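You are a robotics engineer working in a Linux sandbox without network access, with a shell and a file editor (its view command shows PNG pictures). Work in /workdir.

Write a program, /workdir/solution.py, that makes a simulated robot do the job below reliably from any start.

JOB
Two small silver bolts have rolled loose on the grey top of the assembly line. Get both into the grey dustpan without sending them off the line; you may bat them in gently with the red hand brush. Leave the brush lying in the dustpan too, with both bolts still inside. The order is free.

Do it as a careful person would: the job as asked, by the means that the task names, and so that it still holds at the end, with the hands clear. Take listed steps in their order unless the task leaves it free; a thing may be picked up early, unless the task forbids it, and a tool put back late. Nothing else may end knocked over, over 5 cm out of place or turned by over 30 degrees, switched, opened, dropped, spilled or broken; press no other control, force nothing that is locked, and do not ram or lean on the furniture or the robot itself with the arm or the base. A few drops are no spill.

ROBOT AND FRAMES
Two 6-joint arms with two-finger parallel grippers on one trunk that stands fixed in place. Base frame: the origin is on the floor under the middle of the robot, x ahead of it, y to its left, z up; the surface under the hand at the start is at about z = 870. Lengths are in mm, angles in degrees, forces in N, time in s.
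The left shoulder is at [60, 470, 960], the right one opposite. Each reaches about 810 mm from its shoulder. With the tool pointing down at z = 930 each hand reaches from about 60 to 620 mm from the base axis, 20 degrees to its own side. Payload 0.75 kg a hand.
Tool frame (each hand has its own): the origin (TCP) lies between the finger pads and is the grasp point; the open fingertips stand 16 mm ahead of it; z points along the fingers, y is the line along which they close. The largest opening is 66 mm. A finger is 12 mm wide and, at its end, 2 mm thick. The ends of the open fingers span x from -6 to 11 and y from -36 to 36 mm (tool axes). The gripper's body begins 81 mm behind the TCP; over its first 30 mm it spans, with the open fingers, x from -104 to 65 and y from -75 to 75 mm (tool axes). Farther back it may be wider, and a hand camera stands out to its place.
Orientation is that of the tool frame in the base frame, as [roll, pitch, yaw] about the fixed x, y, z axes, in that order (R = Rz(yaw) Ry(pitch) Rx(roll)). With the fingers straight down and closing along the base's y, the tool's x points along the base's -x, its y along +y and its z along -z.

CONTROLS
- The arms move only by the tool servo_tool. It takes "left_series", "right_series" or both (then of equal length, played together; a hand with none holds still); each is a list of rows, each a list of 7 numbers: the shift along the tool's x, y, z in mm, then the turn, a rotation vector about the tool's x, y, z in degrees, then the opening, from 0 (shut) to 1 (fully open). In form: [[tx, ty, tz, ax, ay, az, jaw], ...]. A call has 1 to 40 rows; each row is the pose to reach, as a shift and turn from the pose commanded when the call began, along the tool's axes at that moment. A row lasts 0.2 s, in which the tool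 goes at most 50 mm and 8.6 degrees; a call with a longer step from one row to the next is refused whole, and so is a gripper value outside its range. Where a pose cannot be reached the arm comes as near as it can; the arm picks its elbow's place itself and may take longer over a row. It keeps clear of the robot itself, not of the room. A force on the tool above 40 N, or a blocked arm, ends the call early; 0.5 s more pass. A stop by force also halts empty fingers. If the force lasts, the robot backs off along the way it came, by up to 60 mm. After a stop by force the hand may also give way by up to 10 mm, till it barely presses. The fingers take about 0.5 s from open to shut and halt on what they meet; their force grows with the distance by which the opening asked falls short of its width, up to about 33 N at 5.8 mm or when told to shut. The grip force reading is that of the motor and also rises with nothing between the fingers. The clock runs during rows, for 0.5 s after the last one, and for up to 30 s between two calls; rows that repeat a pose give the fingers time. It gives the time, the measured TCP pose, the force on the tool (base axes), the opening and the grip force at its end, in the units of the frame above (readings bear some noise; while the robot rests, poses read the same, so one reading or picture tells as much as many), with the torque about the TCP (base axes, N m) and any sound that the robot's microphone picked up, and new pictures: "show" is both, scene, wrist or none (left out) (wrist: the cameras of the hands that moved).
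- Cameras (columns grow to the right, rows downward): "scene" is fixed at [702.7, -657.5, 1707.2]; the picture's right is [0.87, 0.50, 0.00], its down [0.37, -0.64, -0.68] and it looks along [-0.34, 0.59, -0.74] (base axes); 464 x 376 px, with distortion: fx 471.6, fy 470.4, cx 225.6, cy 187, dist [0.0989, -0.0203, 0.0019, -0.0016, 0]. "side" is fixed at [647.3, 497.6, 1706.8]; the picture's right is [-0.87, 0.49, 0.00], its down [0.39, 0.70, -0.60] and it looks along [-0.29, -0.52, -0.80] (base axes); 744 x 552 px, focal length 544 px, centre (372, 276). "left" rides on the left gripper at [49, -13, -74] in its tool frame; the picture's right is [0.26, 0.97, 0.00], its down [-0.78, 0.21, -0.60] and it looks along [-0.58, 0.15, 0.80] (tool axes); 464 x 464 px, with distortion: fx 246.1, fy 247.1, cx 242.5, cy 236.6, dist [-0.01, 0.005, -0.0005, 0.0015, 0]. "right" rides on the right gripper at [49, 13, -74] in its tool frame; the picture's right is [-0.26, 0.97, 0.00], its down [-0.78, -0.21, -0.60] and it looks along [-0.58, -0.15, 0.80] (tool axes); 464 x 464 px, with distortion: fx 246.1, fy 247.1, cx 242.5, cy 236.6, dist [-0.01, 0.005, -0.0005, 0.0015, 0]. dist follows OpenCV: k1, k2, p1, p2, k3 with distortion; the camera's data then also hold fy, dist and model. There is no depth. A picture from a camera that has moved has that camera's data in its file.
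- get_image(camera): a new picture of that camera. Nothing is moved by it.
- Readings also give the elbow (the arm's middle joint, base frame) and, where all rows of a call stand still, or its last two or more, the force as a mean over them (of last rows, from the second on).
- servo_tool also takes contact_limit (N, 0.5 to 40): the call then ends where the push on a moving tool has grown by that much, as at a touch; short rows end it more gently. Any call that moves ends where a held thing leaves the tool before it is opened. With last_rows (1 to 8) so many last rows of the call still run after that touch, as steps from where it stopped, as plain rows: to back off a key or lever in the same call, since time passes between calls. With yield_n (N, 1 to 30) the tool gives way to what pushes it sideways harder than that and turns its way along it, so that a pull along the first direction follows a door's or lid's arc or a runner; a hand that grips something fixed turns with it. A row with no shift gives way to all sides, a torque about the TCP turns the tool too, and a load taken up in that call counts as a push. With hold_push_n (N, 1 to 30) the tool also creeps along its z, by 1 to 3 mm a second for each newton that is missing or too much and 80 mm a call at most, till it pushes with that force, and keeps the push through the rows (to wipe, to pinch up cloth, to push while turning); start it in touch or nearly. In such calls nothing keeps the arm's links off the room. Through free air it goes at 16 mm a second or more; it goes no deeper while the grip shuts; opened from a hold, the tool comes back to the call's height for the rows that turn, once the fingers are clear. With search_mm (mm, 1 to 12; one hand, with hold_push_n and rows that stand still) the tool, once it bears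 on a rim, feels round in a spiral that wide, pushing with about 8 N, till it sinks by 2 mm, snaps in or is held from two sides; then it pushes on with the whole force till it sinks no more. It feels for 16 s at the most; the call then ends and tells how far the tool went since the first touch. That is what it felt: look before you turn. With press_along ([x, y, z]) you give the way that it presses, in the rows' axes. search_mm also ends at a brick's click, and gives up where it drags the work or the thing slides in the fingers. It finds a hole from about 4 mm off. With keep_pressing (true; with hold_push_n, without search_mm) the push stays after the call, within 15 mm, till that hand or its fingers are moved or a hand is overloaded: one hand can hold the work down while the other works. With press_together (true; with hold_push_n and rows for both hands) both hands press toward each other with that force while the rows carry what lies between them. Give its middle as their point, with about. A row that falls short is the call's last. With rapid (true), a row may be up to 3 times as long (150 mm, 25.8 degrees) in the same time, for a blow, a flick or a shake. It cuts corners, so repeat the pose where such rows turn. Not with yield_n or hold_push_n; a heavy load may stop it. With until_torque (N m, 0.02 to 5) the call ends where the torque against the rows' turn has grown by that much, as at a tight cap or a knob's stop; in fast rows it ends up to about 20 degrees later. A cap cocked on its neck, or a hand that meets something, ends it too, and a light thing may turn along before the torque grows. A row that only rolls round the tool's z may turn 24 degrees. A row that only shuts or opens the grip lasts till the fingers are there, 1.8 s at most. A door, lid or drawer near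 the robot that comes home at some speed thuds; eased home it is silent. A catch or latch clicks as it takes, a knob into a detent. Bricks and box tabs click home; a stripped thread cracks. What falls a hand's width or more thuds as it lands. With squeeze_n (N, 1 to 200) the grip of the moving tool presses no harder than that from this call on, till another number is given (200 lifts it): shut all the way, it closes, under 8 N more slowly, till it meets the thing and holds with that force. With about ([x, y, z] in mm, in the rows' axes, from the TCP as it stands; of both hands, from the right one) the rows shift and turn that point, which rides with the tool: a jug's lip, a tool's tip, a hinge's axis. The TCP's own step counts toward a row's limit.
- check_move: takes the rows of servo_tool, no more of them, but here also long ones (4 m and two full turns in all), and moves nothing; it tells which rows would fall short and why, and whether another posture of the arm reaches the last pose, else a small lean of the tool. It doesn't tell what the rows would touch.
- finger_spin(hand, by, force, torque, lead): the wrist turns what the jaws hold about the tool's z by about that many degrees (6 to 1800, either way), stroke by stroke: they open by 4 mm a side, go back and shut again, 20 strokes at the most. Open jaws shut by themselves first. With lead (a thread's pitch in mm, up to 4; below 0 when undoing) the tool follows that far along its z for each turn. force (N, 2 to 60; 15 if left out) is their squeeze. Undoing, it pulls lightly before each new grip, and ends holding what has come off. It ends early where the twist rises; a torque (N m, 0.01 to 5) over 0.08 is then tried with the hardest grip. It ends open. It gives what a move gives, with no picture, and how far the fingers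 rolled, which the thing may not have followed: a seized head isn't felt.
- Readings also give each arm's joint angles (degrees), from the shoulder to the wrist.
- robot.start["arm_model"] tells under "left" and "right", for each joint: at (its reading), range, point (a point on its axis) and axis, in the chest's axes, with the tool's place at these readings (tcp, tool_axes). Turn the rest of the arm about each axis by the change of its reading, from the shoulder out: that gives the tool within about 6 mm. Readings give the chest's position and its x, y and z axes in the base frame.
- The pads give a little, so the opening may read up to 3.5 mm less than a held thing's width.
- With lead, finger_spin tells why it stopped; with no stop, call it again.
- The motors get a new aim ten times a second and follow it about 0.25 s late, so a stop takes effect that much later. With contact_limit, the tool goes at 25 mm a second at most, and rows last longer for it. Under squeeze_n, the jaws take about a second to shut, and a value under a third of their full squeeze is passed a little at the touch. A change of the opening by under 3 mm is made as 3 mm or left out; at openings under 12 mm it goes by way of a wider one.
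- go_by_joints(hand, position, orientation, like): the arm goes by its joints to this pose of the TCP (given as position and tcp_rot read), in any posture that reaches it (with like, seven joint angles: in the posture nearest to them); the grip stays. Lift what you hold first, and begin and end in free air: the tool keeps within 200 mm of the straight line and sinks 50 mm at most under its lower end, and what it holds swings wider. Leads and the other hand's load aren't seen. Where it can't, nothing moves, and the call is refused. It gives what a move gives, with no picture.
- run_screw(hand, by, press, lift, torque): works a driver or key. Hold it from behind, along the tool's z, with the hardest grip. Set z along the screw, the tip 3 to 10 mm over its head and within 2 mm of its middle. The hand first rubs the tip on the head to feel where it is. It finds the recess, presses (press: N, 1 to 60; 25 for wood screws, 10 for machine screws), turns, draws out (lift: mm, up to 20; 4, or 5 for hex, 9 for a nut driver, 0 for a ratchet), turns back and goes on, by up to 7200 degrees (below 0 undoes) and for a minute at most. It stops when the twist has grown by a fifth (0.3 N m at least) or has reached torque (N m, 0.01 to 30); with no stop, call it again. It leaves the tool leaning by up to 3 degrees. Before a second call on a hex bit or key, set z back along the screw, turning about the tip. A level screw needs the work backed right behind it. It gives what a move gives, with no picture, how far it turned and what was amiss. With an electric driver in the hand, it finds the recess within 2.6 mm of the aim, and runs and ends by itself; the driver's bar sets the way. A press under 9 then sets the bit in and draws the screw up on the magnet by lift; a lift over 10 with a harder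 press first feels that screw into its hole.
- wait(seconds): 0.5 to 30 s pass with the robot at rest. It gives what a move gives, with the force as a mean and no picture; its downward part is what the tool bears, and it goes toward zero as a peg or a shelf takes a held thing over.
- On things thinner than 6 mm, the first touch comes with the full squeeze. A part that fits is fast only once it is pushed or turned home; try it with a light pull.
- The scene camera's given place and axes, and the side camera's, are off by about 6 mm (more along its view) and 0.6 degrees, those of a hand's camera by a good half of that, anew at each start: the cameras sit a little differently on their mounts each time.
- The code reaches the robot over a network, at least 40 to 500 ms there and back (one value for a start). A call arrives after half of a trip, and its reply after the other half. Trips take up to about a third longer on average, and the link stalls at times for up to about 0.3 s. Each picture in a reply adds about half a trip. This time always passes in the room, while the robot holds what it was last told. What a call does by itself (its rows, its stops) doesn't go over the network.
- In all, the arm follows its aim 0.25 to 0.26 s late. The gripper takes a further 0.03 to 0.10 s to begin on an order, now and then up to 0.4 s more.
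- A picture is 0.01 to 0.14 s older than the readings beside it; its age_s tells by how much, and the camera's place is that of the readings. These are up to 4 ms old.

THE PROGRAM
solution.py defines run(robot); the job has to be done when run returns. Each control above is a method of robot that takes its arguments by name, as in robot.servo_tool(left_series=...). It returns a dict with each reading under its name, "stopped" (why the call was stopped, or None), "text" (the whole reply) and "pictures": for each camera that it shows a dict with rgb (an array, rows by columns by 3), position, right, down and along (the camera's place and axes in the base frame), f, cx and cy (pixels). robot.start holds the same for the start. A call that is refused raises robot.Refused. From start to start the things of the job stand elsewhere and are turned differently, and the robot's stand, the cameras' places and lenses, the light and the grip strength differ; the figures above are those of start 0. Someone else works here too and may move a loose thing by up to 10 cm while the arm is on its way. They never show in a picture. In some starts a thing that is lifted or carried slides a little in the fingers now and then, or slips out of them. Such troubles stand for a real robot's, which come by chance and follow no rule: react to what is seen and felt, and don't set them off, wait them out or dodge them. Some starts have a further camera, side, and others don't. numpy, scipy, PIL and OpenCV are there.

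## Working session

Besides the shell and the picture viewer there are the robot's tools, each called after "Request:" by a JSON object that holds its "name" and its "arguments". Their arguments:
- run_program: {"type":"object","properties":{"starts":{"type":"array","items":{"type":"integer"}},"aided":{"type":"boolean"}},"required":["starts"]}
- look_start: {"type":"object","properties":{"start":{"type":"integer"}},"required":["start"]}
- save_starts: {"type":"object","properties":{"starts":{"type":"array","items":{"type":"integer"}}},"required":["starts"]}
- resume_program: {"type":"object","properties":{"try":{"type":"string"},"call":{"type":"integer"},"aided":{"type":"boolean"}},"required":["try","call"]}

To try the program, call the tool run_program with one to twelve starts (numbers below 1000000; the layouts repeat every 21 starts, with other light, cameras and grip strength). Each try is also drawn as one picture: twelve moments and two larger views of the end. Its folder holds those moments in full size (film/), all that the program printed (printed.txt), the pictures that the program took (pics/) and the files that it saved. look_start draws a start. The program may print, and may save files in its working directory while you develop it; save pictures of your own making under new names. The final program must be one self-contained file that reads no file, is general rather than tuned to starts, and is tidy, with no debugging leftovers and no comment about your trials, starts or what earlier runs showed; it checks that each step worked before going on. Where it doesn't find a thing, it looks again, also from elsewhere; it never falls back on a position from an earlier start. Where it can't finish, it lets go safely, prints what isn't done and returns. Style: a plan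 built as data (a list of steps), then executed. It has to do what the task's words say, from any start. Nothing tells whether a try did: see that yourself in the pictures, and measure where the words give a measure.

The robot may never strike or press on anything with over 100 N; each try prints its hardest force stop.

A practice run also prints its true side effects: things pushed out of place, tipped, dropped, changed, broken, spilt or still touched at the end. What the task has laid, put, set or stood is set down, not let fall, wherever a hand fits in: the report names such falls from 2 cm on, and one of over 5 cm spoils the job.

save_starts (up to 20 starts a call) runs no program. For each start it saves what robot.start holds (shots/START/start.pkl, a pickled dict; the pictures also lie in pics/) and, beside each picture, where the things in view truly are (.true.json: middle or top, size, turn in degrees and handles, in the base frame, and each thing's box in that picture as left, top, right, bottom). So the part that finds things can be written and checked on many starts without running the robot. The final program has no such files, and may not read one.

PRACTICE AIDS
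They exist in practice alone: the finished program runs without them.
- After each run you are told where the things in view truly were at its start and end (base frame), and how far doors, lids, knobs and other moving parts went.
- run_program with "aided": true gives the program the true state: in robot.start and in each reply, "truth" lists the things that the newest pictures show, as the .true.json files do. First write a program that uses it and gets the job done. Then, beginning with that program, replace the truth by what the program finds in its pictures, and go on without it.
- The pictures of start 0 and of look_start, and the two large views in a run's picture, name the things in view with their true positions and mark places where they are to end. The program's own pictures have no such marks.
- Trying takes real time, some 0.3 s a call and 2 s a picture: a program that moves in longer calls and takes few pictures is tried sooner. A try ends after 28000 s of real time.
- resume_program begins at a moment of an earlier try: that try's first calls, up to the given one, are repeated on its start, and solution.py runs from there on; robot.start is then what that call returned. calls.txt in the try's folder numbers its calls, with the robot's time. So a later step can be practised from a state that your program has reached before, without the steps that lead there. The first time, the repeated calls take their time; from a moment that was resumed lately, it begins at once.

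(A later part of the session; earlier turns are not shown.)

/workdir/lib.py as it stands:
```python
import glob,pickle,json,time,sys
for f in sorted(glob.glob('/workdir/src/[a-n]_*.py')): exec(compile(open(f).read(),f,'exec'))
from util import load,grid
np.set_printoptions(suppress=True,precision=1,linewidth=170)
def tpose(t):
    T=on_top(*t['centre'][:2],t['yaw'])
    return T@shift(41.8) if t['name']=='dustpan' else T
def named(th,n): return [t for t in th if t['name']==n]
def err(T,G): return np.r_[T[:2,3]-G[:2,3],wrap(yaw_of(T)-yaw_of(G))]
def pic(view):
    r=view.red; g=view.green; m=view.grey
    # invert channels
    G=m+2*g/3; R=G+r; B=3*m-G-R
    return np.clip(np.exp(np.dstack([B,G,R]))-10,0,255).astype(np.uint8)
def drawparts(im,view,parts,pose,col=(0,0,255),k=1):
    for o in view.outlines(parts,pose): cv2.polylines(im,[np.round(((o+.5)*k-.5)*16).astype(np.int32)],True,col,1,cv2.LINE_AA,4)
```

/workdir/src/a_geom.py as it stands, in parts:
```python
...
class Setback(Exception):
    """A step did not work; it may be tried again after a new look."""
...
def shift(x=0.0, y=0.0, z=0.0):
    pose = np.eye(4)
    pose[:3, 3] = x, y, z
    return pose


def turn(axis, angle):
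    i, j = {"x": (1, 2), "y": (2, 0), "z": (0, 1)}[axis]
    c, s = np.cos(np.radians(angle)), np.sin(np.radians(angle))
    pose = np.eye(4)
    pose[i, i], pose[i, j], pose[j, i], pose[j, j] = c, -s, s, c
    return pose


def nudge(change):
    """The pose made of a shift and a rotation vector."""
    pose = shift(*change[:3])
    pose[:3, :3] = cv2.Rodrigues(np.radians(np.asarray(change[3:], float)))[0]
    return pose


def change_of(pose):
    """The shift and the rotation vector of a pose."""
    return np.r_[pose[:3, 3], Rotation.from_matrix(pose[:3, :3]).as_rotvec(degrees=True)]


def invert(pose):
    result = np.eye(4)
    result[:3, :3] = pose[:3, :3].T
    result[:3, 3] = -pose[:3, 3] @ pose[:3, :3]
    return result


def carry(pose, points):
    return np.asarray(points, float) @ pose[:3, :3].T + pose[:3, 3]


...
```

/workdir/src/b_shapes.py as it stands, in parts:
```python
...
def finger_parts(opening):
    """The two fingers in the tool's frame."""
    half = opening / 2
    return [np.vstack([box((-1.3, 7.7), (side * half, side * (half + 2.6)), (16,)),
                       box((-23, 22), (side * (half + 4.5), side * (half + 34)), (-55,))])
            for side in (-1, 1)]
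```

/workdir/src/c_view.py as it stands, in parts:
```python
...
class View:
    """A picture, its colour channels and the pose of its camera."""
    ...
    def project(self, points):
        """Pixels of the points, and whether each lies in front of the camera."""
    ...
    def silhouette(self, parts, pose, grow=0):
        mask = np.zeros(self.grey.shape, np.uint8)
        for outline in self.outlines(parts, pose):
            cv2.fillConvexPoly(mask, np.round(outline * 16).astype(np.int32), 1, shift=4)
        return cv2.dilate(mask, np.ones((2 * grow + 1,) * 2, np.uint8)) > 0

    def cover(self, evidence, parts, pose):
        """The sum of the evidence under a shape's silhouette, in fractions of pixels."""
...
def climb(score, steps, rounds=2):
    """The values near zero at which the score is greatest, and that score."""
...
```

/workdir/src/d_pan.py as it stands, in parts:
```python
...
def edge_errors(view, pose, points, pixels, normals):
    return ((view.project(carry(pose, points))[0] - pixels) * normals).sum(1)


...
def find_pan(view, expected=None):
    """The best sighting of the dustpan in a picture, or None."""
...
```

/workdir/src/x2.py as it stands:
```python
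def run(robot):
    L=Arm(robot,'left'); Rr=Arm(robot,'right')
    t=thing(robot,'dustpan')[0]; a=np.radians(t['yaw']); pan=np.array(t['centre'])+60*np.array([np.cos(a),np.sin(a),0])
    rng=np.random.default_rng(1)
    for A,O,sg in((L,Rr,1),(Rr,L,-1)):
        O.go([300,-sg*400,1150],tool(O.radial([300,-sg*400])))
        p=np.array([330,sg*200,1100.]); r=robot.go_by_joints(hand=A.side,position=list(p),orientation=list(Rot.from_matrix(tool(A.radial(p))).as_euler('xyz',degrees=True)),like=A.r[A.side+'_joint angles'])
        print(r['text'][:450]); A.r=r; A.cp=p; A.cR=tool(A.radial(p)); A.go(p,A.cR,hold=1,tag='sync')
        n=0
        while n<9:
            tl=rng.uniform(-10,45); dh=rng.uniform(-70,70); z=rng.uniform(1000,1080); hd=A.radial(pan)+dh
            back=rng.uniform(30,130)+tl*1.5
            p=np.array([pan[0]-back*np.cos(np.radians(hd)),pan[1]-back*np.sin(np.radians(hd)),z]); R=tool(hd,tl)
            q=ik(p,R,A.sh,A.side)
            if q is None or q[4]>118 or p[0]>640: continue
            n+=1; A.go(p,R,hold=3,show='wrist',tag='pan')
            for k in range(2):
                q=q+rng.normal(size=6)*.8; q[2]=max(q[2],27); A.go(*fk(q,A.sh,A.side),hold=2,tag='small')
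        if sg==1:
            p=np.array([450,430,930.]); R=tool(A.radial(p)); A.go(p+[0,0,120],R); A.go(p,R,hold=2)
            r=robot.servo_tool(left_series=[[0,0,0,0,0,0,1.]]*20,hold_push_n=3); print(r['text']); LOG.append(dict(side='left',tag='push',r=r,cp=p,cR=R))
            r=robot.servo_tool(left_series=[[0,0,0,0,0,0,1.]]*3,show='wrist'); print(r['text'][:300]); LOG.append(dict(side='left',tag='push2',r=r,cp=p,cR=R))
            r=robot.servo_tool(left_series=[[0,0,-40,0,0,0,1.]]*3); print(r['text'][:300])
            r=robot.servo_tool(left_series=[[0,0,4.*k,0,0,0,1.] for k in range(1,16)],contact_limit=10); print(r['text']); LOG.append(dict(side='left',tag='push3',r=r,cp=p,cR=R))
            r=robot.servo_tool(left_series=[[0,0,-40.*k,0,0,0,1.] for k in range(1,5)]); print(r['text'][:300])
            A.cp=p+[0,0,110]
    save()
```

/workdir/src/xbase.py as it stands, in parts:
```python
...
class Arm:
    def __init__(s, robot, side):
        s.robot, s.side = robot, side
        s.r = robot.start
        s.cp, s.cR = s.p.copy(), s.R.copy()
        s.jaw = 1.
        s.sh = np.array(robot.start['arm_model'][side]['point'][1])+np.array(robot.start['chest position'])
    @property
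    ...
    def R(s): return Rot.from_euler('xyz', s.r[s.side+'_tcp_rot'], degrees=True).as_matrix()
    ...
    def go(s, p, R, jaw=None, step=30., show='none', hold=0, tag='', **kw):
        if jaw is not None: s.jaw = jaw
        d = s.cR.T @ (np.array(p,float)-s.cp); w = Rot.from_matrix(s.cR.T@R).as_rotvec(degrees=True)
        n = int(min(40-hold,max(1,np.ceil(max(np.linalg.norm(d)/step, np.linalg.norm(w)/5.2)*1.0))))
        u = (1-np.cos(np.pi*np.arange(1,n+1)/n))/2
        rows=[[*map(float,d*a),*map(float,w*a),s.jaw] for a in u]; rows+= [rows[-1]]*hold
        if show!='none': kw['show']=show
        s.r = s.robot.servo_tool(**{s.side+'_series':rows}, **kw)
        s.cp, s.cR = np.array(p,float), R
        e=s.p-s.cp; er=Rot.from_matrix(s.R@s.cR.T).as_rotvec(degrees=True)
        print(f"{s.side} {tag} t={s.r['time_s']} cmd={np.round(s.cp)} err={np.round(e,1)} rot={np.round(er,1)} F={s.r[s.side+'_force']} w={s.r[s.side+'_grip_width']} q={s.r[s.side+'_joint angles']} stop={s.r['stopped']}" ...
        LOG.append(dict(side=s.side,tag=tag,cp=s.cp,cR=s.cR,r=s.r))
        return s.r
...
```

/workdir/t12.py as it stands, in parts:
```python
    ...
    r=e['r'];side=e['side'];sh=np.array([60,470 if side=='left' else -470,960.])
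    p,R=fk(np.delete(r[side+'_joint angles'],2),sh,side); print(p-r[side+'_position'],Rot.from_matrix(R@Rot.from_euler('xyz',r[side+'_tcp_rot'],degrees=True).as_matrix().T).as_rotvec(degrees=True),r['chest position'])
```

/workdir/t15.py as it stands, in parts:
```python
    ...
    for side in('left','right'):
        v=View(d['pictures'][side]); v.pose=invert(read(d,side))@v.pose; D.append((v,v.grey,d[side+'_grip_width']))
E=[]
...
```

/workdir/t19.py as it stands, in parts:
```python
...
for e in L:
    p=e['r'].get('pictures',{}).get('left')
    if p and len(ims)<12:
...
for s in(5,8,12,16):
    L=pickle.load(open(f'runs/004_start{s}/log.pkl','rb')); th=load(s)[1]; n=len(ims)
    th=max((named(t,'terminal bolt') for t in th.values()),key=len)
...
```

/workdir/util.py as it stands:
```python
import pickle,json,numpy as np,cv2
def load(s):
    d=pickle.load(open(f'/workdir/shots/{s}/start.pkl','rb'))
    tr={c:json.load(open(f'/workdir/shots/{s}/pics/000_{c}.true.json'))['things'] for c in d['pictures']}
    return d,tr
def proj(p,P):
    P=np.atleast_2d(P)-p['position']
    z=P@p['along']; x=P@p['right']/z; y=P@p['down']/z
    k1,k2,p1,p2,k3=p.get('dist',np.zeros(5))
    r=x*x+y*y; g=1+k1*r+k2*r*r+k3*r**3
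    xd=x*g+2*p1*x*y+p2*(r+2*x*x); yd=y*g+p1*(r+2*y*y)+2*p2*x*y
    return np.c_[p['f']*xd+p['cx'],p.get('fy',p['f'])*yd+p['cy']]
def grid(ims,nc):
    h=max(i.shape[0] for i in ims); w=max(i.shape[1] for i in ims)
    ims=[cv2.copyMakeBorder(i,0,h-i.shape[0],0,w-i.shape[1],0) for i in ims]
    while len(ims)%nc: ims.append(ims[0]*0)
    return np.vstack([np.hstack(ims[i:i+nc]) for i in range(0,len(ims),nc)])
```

View /workdir/v/a.png

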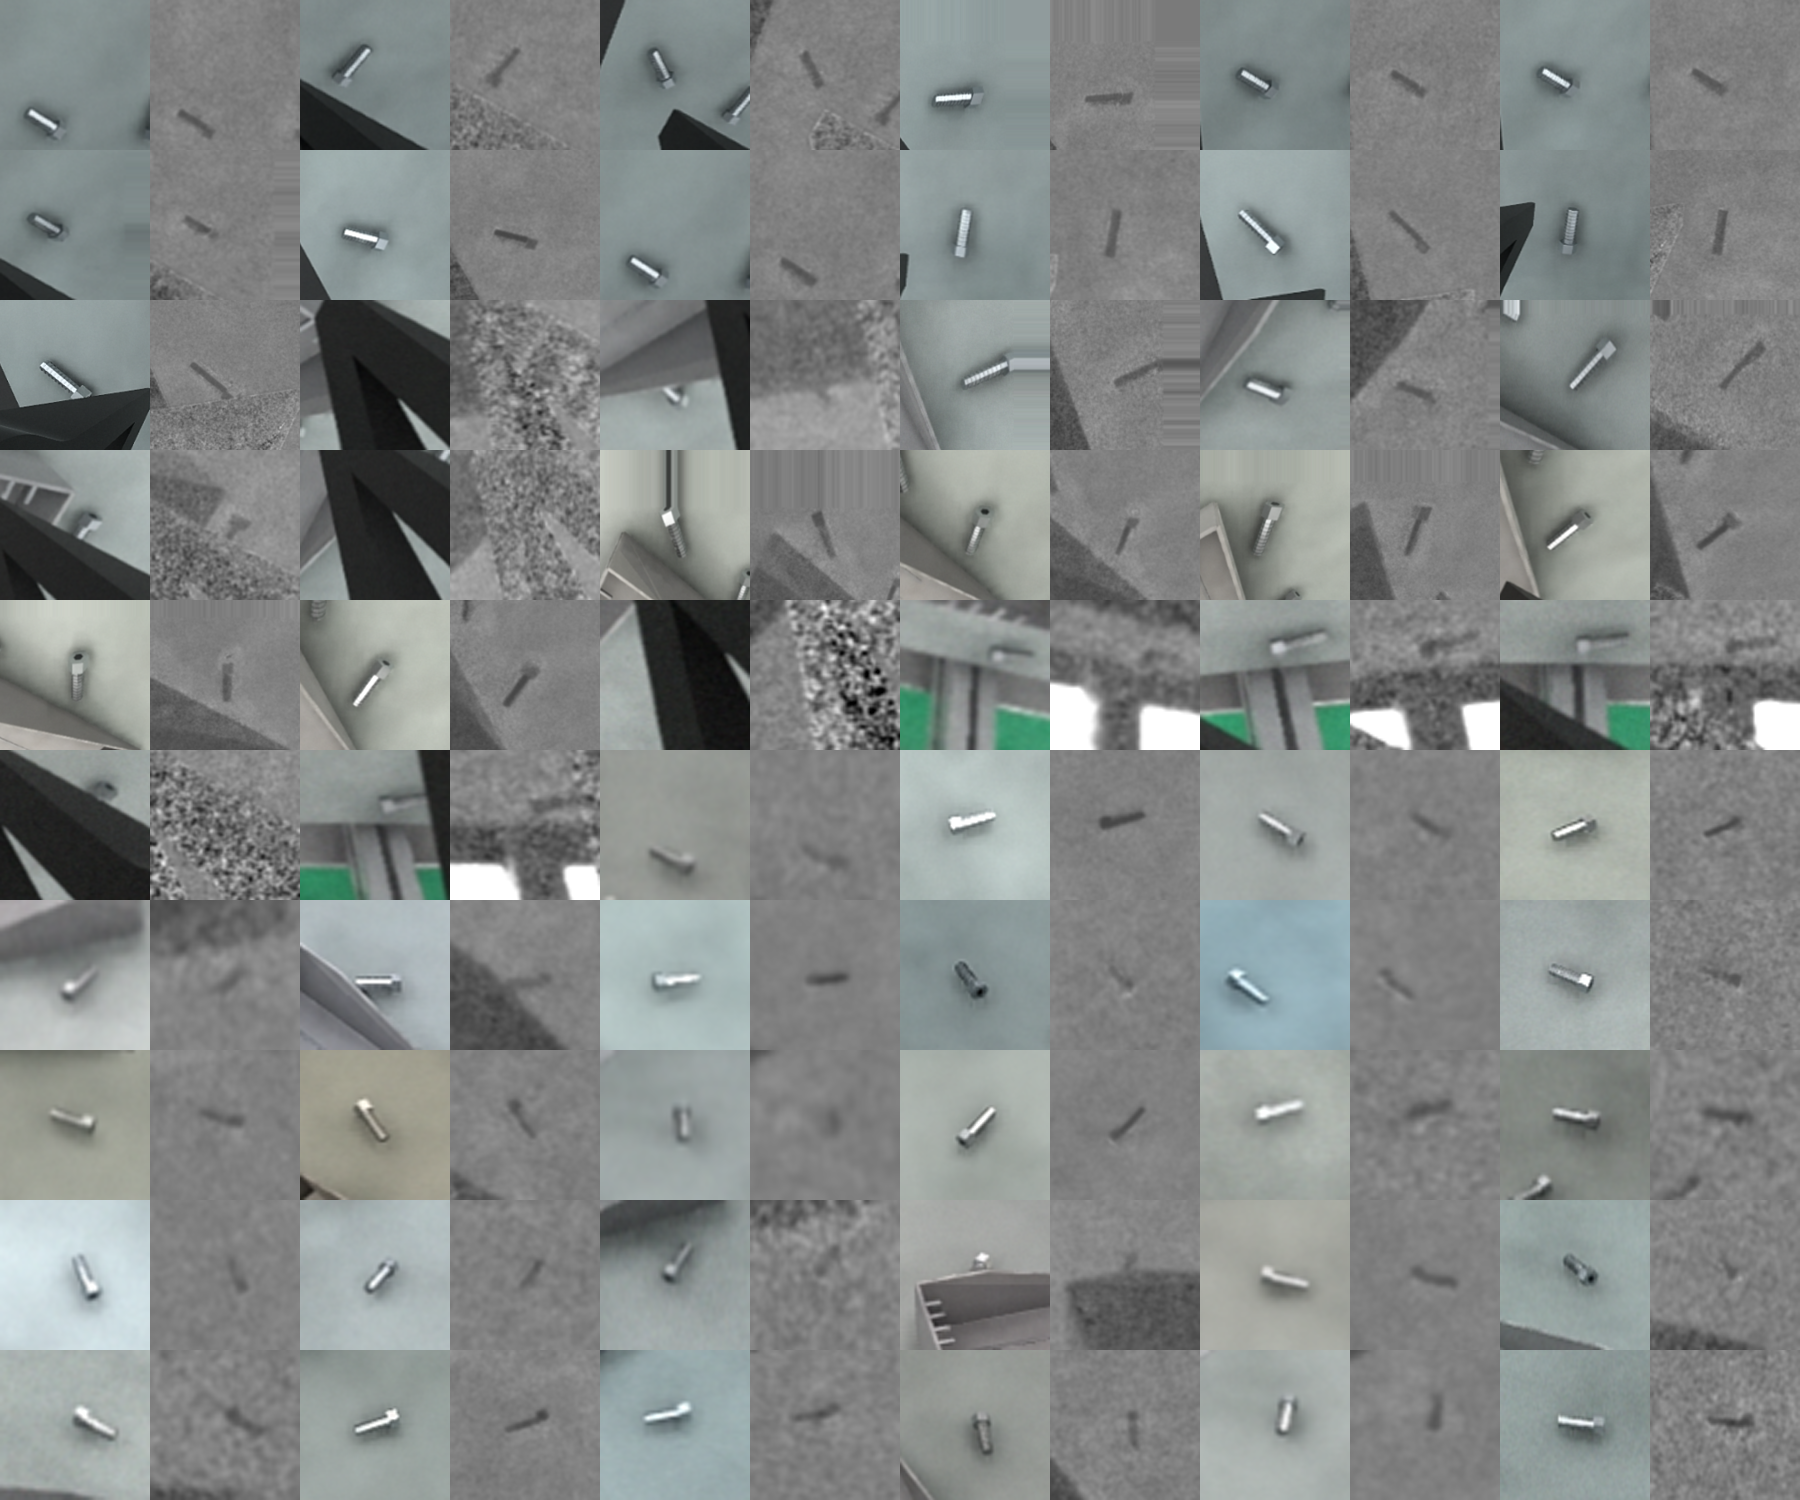

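```bash
cd /workdir
cat > src/f_arm.py <<'E'


# ---------------------------------------------------------------- the arms

UPPER_ARM, FOREARM, HAND, CRANK = 305.85, 300.0, 200.0, 11.23
JOINTS_LOW = np.array([-120, -60, 27.3, -100, 12, -168])
JOINTS_HIGH = np.array([120, 68, 160, 100, 122, 168])


class Arm:
    """An arm with its measured offsets. It moves evenly in its joints, ahead of their friction."""

    def __init__(self, robot, side):
        self.robot, self.side, self.reading = robot, side, robot.start
        self.sign = 1 if side == "right" else -1
        self.mirror = np.array([self.sign, 1, 1, self.sign, 1, self.sign])
        self.shoulder = np.add(robot.start["arm_model"][side]["point"][1], robot.start["chest position"])
        self.offsets = np.zeros(6)          # true minus read joint angles
        self.camera_error = np.eye(4)       # of the camera, in the tool's frame
        self.mount = np.zeros(3)            # where the camera sees the fingers
        self.calibrated = False
        self.lags = np.array([[0.15, 2.4, 0.7, 0.25, 0.25, 0.25],           # of falling joint angles
                              [-0.15, 0.35, 0.1, -0.25, -0.25, -0.25]])     # of rising ones
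        self.command = self.joints
        self.opening = OPEN
        self.load = None                    # the parts of the held thing, in the tool's frame

    @property
    def joints(self):
        return np.delete(self.reading[self.side + "_joint angles"], 2) * self.mirror

    @property
    def width(self):
        return self.reading[self.side + "_grip_width"]

    @property
    def pose(self):
        return self.pose_at(self.joints)

    def forward(self, joints):
        waist, shoulder, elbow, twist, wrist, roll = joints
        return (shift(*self.shoulder) @ turn("z", waist) @ turn("y", shoulder + CRANK) @ shift(z=UPPER_ARM)
                @ turn("y", elbow - CRANK) @ shift(z=FOREARM)
                @ turn("z", twist) @ turn("y", wrist) @ turn("z", roll) @ shift(z=HAND))

    def pose_at(self, joints):
        """Where the fingers truly are at these readings."""
        return self.forward(joints + self.offsets) @ self.camera_error @ shift(*self.mount)

    def joints_for(self, poses):
        """The readings at which the fingers truly take the pose, or each of several."""
        poses = poses @ invert(shift(z=HAND) @ self.camera_error @ shift(*self.mount))
        x, y, z = (poses[..., :3, 3] - self.shoulder).T
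        cosine = (x * x + y * y + z * z - UPPER_ARM ** 2 - FOREARM ** 2) / (2 * UPPER_ARM * FOREARM)
        waist, bend = np.arctan2(y, x), np.arccos(np.clip(cosine, -1, 1))
        slope = np.arctan2(np.hypot(x, y), z) - np.arctan2(FOREARM * np.sin(bend), UPPER_ARM + FOREARM * np.cos(bend))
        forearm = Rotation.from_euler("ZY", np.stack([waist, slope + bend], -1))
        rest = forearm.inv().as_matrix() @ poses[..., :3, :3]
        angles = [waist, slope, bend, np.arctan2(rest[..., 1, 2], rest[..., 0, 2]),
                  np.arccos(np.clip(rest[..., 2, 2], -1, 1)), np.arctan2(rest[..., 2, 1], -rest[..., 2, 0])]
        return np.degrees(np.stack(angles, -1)) + (0, -CRANK, CRANK, 0, 0, 0) - self.offsets

    def reaches(self, poses):
        joints = self.joints_for(poses)
        return ((joints > JOINTS_LOW) & (joints < JOINTS_HIGH)).all(-1)

    def bearing(self, point):
        return np.degrees(np.arctan2(point[1] - self.shoulder[1], point[0] - self.shoulder[0]))

    def raised(self, pose, height):
        """The pose lifted by that height, and drawn toward the shoulder as far as the reach demands."""
        inward = -turn("z", self.bearing(pose[:3, 3] - HAND * pose[:3, 2]))[:3, 0]
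        poses = np.array([shift(*(inward * draw + (0, 0, height))) @ pose for draw in range(0, 200, 2)])
        return poses[(self.joints_for(poses)[:, 2] > JOINTS_LOW[2]).argmax()]

    def call(self, control, **arguments):
        try:
            self.reading = getattr(self.robot, control)(**arguments)
        except self.robot.Refused as refusal:
            raise Setback(f"the {self.side} arm refused a move: {refusal}")
        if self.reading["stopped"]:
            raise Setback(f"the {self.side} arm stopped: {self.reading['stopped']}")

    def align(self):
        """Command the present place outright, so that the commanded pose is known exactly."""
        self.command = np.clip(self.joints - self.lags[0], JOINTS_LOW, JOINTS_HIGH)
        pose = self.forward(self.command)
        self.call("go_by_joints", hand=self.side, position=pose[:3, 3].tolist(),
                  orientation=Rotation.from_matrix(pose[:3, :3]).as_euler("xyz", degrees=True).tolist(),
                  like=np.insert(self.command * self.mirror, 2, 0).tolist())

    def play(self, commands):
        back = invert(self.forward(self.command))
        rows = [change_of(back @ self.forward(joints)).tolist() + [self.opening / OPEN] for joints in commands]
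        try:
            self.call("servo_tool", **{self.side + "_series": rows})
        except Setback:
            self.command = self.joints - self.lags.mean(0)
            raise
        self.command = commands[-1]

    def move(self, goal, pace=1.0, touching=False):
        """Go to the pose; in free air, learn how far each joint lags."""
        start, target = self.joints, np.clip(self.joints_for(goal), JOINTS_LOW - 2, JOINTS_HIGH + 2)
        way = target - start
        moving, rising = abs(way) > 0.12, (way > 0).astype(int)
        lags = self.lags[rising, range(6)]
        poses = [self.forward(start + share * way) for share in np.linspace(0, 1, 7)]
        steps = np.array([change_of(invert(a) @ b) for a, b in zip(poses, poses[1:])]).reshape(-1, 2, 3)
        count = (6 * np.linalg.norm(steps, axis=2).max(0) / (19, 3.8)).max() / pace
        legs = int(count // 36) + 1
        rows = np.arange(1, int(count / legs) + 4)
        eased = (1 - np.cos(np.pi * rows / rows[-1])) / 2
        for leg in range(legs):
            commands = start - lags + np.outer((leg + eased) / legs, way)
            commands[0] = (commands[0] + self.command) / 2
            commands = np.where(moving, commands, self.command)
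            self.play(np.vstack([commands, commands[-1]]))
        surprise = np.where(moving, self.joints - self.command - lags, 0)
        if abs(surprise).max() > 4:
            raise Setback(f"the {self.side} arm did not arrive")
        if not touching:
            self.lags[rising, range(6)] += 0.6 * surprise

    def settle(self, goal, tolerance, pace=1.0):
        """Go to the pose, and correct what the friction leaves over."""
        for _ in range(3):
            self.move(goal, pace)
            if np.linalg.norm((self.pose - goal)[:3, 3]) < tolerance:
                break

    def grip(self, opening):
        self.opening = opening
        self.play([self.command] * 2)

    def picture(self):
        return self.robot.get_image(camera=self.side)["pictures"][self.side]

    def view_of(self, picture, joints):
        """The hand camera's picture, taken at these readings, with the camera's true pose."""
        view, fingers = View(picture), self.pose_at(joints)
        view.pose = fingers @ shift(*-self.mount) @ invert(self.forward(joints)) @ view.pose
        view.pivot = fingers[:3, 3]
        view.doubt = np.array([3.0, 0.4, 0.4] if self.calibrated else [8.0, 4.0, 4.0])
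        view.clear = ~view.silhouette(finger_parts(self.width) + [PALM], fingers, 4 if self.calibrated else 18)
        return view

    def look(self):
        return self.view_of(self.picture(), self.joints)

    def measure_mount(self, views):
        """Find the fingers as the shape that stays dark in all views; the last was taken just now."""
        view, fingers, pose = views[-1], finger_parts(self.width), self.pose
        grey = np.max([other.grey for other in views], 0)
        near = view.silhouette([box((-10, 15), (-45, 45), (-5, 20))], pose, 30)
        levels = [np.median(grey[near & part]) for part in (view.silhouette(fingers, pose), view.clear)]
        evidence = np.clip(4 * (np.log(np.exp(levels).mean()) - grey), -1, 1) * near
        self.mount += climb(lambda x: view.cover(evidence, fingers, pose @ shift(*x)), [3, 3, 3])[0]

    def measure_offsets(self, records, pan):
        """Fit the offsets to sightings of one pan; give its pose and each sighting's misfit.

        A record holds the readings, the camera's nominal place on the tool, the view and the sighting.
        """
        spread = np.r_[1.2, 1, 1, 3.5, 2.5, 3.5, 6, 6, 6, 0.4, 0.4, 0.4]
        scatter = np.array([2, 2, 2, 0.2, 0.2, 0.2])

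        def pan_at(x):
            return pan @ shift(x[12], x[13]) @ turn("z", x[14])

        def errors(x):
            terms = [x[:12] / spread, np.arcsinh(x[12:15] / (10, 10, 1.5))]
            for (joints, camera, view, sighting), own in zip(records, x[15:].reshape(-1, 6)):
                view.pose = self.forward(joints + x[:6]) @ nudge(x[6:12] + own) @ camera
                terms += [own / scatter, edge_errors(view, pan_at(x), *sighting[2:]) / 1.5]
            return np.concatenate(terms)

        x = least_squares(errors, np.zeros(15 + 6 * len(records)), max_nfev=15).x
        self.offsets, self.camera_error = x[:6], nudge(x[6:12])
        return pan_at(x), np.linalg.norm(x[15:].reshape(-1, 6) / scatter, axis=1)
E
cat >> src/b_shapes.py <<'E'


PALM = box((-35, 35), (-75, 75), (-111, -81))
E
cat > t20.py <<'E'
from lib import *
class Fake:
    def __init__(s,start): s.start=start
rng=np.random.default_rng(0)
for s in (5,8,12,16):
    L=pickle.load(open(f'runs/004_start{s}/log.pkl','rb')); d,tr=load(s); G=tpose(named(tr['scene'],'dustpan')[0])
    for side in('left','right'):
        rs=[e['r'] for e in L if e['side']==side and e['tag']=='pan']
        A=Arm(Fake(d),side); R=[]; t=time.time(); sc=[]
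        for r in rs:
            A.reading=r; v=A.view_of(r['pictures'][side],A.joints); si=find_pan(v,G); sc.append(si.score if si else 0)
            if si: R.append((A.joints,invert(A.pose)@v.pose,v,si))
        A.measure_mount([x[2] for x in R[:3]]+[v]); t1=time.time()-t; t=time.time()
        P,m=A.measure_offsets(R,G); print(s,side,np.round(sc,2).tolist(),'mount',A.mount,'off',A.offsets,change_of(A.camera_error),err(P,G),'misfit',m,round(t1,1),round(time.time()-t,1))
        for k in range(2):
            i=rng.permutation(len(R)); P,m=A.measure_offsets([R[j] for j in i[:4]],G); A.calibrated=True; E=[]
            for r in rs:
                A.reading=r
                if any((A.joints==R[j][0]).all() for j in i[:4]): continue
                v=A.view_of(r['pictures'][side],A.joints); si=find_pan(v,P)
                if si: E.append(np.r_[err(si.pose,P),si.score*10])
            print('    rms',np.sqrt(np.mean(np.square(E),0)),len(E),m)
E
python3 t20.py
```

```text
5 left [0.76, 0.63, 0.75, 0.78, 0.82, 0.68, 0.78, 0.76, 0.78] mount [ 4.2 -0.9 -2.1] off [ 1.  -0.3  0.  -3.6  0.9  1.7] [-6.7 -0.5  4.2 -0.1  0.2  0. ] [-4.  -5.4 -0.3] misfit [2.  0.9 2.9 2.2 1.2 2.3 3.7 2.6 1.9] 4.9 0.6
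    rms [3.6 1.2 0.2 7.6] 5 [1.  2.1 3.4 3.4]
    rms [5.  2.4 0.3 7.8] 5 [2.7 1.8 2.9 3.4]
5 right [0.79, 0.59, 0.75, 0.8, 0.82, 0.7, 0.73, 0.73, 0.74] mount [-2.1 -4.7 -1.1] off [-0.6 -0.3  0.5  1.5 -1.2 -5.6] [-3.4  2.8  6.  -1.1  0.1 -0.1] [4.  6.7 1.4] misfit [2.4 4.8 2.3 1.8 1.1 2.2 2.3 4.3 1.1] 4.7 0.6
    rms [3.  2.  0.3 7.5] 5 [0.3 2.1 2.1 0.5]
    rms [3.4 4.2 0.6 7.6] 5 [1.7 2.5 2.2 1.9]
8 left [0.8, 0.72, 0.77, 0.84, 0.76, 0.76, 0.86, 0.78, 0.74] mount [ 1.  -1.4 -0.4] off [ 0.3  0.  -0.1 -0.4  1.7 -0.5] [-6.5 -1.1  1.8 -0.4  0.5 -0. ] [-3.7 -1.9  0.6] misfit [1.7 2.4 0.9 1.1 2.3 1.6 2.1 1.8 1.1] 0.4 0.5
    rms [1.3 0.8 0.4 8.1] 5 [1.4 1.9 2.7 1.2]
    rms [1.4 1.  0.5 8.2] 5 [2.3 0.6 1.6 1.2]
8 right [0.66, 0.7, 0.75, 0.72, 0.82, 0.59, 0.78, 0.81, 0.61] mount [2.8 2.7 1.7] off [ 0.6 -0.1  0.2 -4.   2.1 -0.1] [-1.4 -2.2 -5.7 -0.4  0.1 -0. ] [-4.2 -9.2 -0.4] misfit [ 2.3  4.3  3.   3.   3.7 10.3  3.5  1.3 16.6] 10.5 0.7
    rms [ 4.6 14.2  1.4  7.7] 5 [ 6.6  3.9  4.  13.8]
    rms [ 2.3 15.1  1.2  7.9] 5 [12.6 10.1  7.6  3. ]
12 left [0.74, 0.7, 0.73, 0.76, 0.74, 0.77, 0.82, 0.7, 0.82] mount [ 1.  -0.9 -2.1] off [-0.5 -0.1 -0.5  1.7  0.5  2.5] [-0.6  1.7  2.1  0.1  0.2  0. ] [0.7 4.6 0.1] misfit [1.3 1.5 0.8 1.2 0.9 0.7 0.4 1.1 1. ] 6.2 0.5
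    rms [1.2 1.2 0.5 7.8] 5 [0.9 0.9 0.8 0.8]
    rms [1.4 0.7 0.2 8. ] 5 [0.9 0.8 0.5 1.1]
12 right [0.77, 0.81, 0.72, 0.84, 0.79, 0.72, 0.76, 0.74, 0.72] mount [-8.4 -1.   3.4] off [-0.5 -0.  -0.4  3.   0.3 -5. ] [ 6.5 -0.7 -7.  -0.   0.2 -0.1] [-1.5  4.1 -0.1] misfit [0.7 0.8 0.9 1.4 1.4 1.1 0.6 0.6 0.4] 2.4 0.5
    rms [0.7 2.  0.2 7.9] 5 [1.1 0.8 1.1 0.3]
    rms [0.6 2.4 0.2 7.8] 5 [0.8 0.6 1.  0.5]
16 left [0.78, 0.61, 0.79, 0.81, 0.8, 0.72, 0.71, 0.81, 0.84] mount [-1.2 -2.9 -1.1] off [-0.9  0.2 -0.2  2.2 -2.5 -1.4] [-5.5  0.2  5.1 -0.3  0.5 -0. ] [ 9.7 -3.8  1.6] misfit [ 1.9 12.7  1.5  3.1  2.3  1.2  5.4  1.1  1.2] 8.5 0.7
    rms [2.  0.8 0.3 8.3] 5 [1.3 0.9 1.  0.8]
    rms [8.6 6.1 1.3 8.2] 5 [1.8 8.8 4.8 4.6]
16 right [0.7, 0.66, 0.78, 0.74, 0.71, 0.78, 0.85, 0.75, 0.72] mount [-1.2 -2.4  2.8] off [-0.3 -0.   0.2  0.3  0.8 -0.2] [-6.3  2.9  2.9  0.6  0.8 -0. ] [ 1.7  4.3 -0.1] misfit [2.1 2.3 1.2 2.8 2.  1.3 1.8 2.4 2.6] 9.4 0.6
    rms [3.5 1.5 0.2 7.7] 5 [0.7 1.5 1.2 1.4]
    rms [1.6 1.3 0.3 7.7] 5 [1.2 0.6 0.8 0.9]
```

```bash
cd /workdir && cat > t21.py <<'E'
from lib import *
class Fake:
    def __init__(s,start): s.start=start
ims=[]
for s,side,k in ((8,'right',5),(8,'right',8),(16,'left',1),(16,'left',6),(5,'right',1),(5,'left',6)):
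    L=pickle.load(open(f'runs/004_start{s}/log.pkl','rb')); d,tr=load(s); G=tpose(named(tr['scene'],'dustpan')[0])
    r=[e['r'] for e in L if e['side']==side and e['tag']=='pan'][k]
    A=Arm(Fake(d),side); A.reading=r; v=A.view_of(r['pictures'][side],A.joints); si=find_pan(v,G); print(A.joints,si.score,err(si.pose,G))
    im=cv2.resize(pic(v),None,fx=1.4,fy=1.4); im[cv2.resize(v.clear.astype(np.uint8),None,fx=1.4,fy=1.4)==0]//=2
    for p in si.pixels: cv2.circle(im,tuple(np.round((p+.5)*1.4).astype(int)),2,(0,0,255),-1)
    for p in v.project(carry(G,PAN_EDGE_POINTS))[0]: cv2.circle(im,tuple(np.round((p+.5)*1.4).astype(int)),1,(255,0,0),-1)
    ims.append(im)
cv2.imwrite('v/a.png',grid(ims,3))
E
python3 t21.py
```

```text
[40.7 39.1 34.6  3.9 79.5 -8. ] 0.5916666666666667 [-1.6 -3.7  1.9]
[ 38.2  40.9  42.4  13.3  58.4 -20.8] 0.6106194690265486 [ 0.7 40.6 -6.2]
[-48.6  23.9  74.4  16.1  49.5 -27.7] 0.6138613861386139 [-12.7   9.5   4. ]
[-46.   47.4  32.1   8.6  77.5 -19.9] 0.7070707070707071 [-1.1  1.3  1.5]
[50.6 37.5 49.1  1.9 67.5 -4.2] 0.5876288659793815 [ 0.1 -1.5 -4.2]
[-30.1   6.6  88.6 -11.6  65.1  28.9] 0.7757009345794392 [0.6 2.2 0.7]
```

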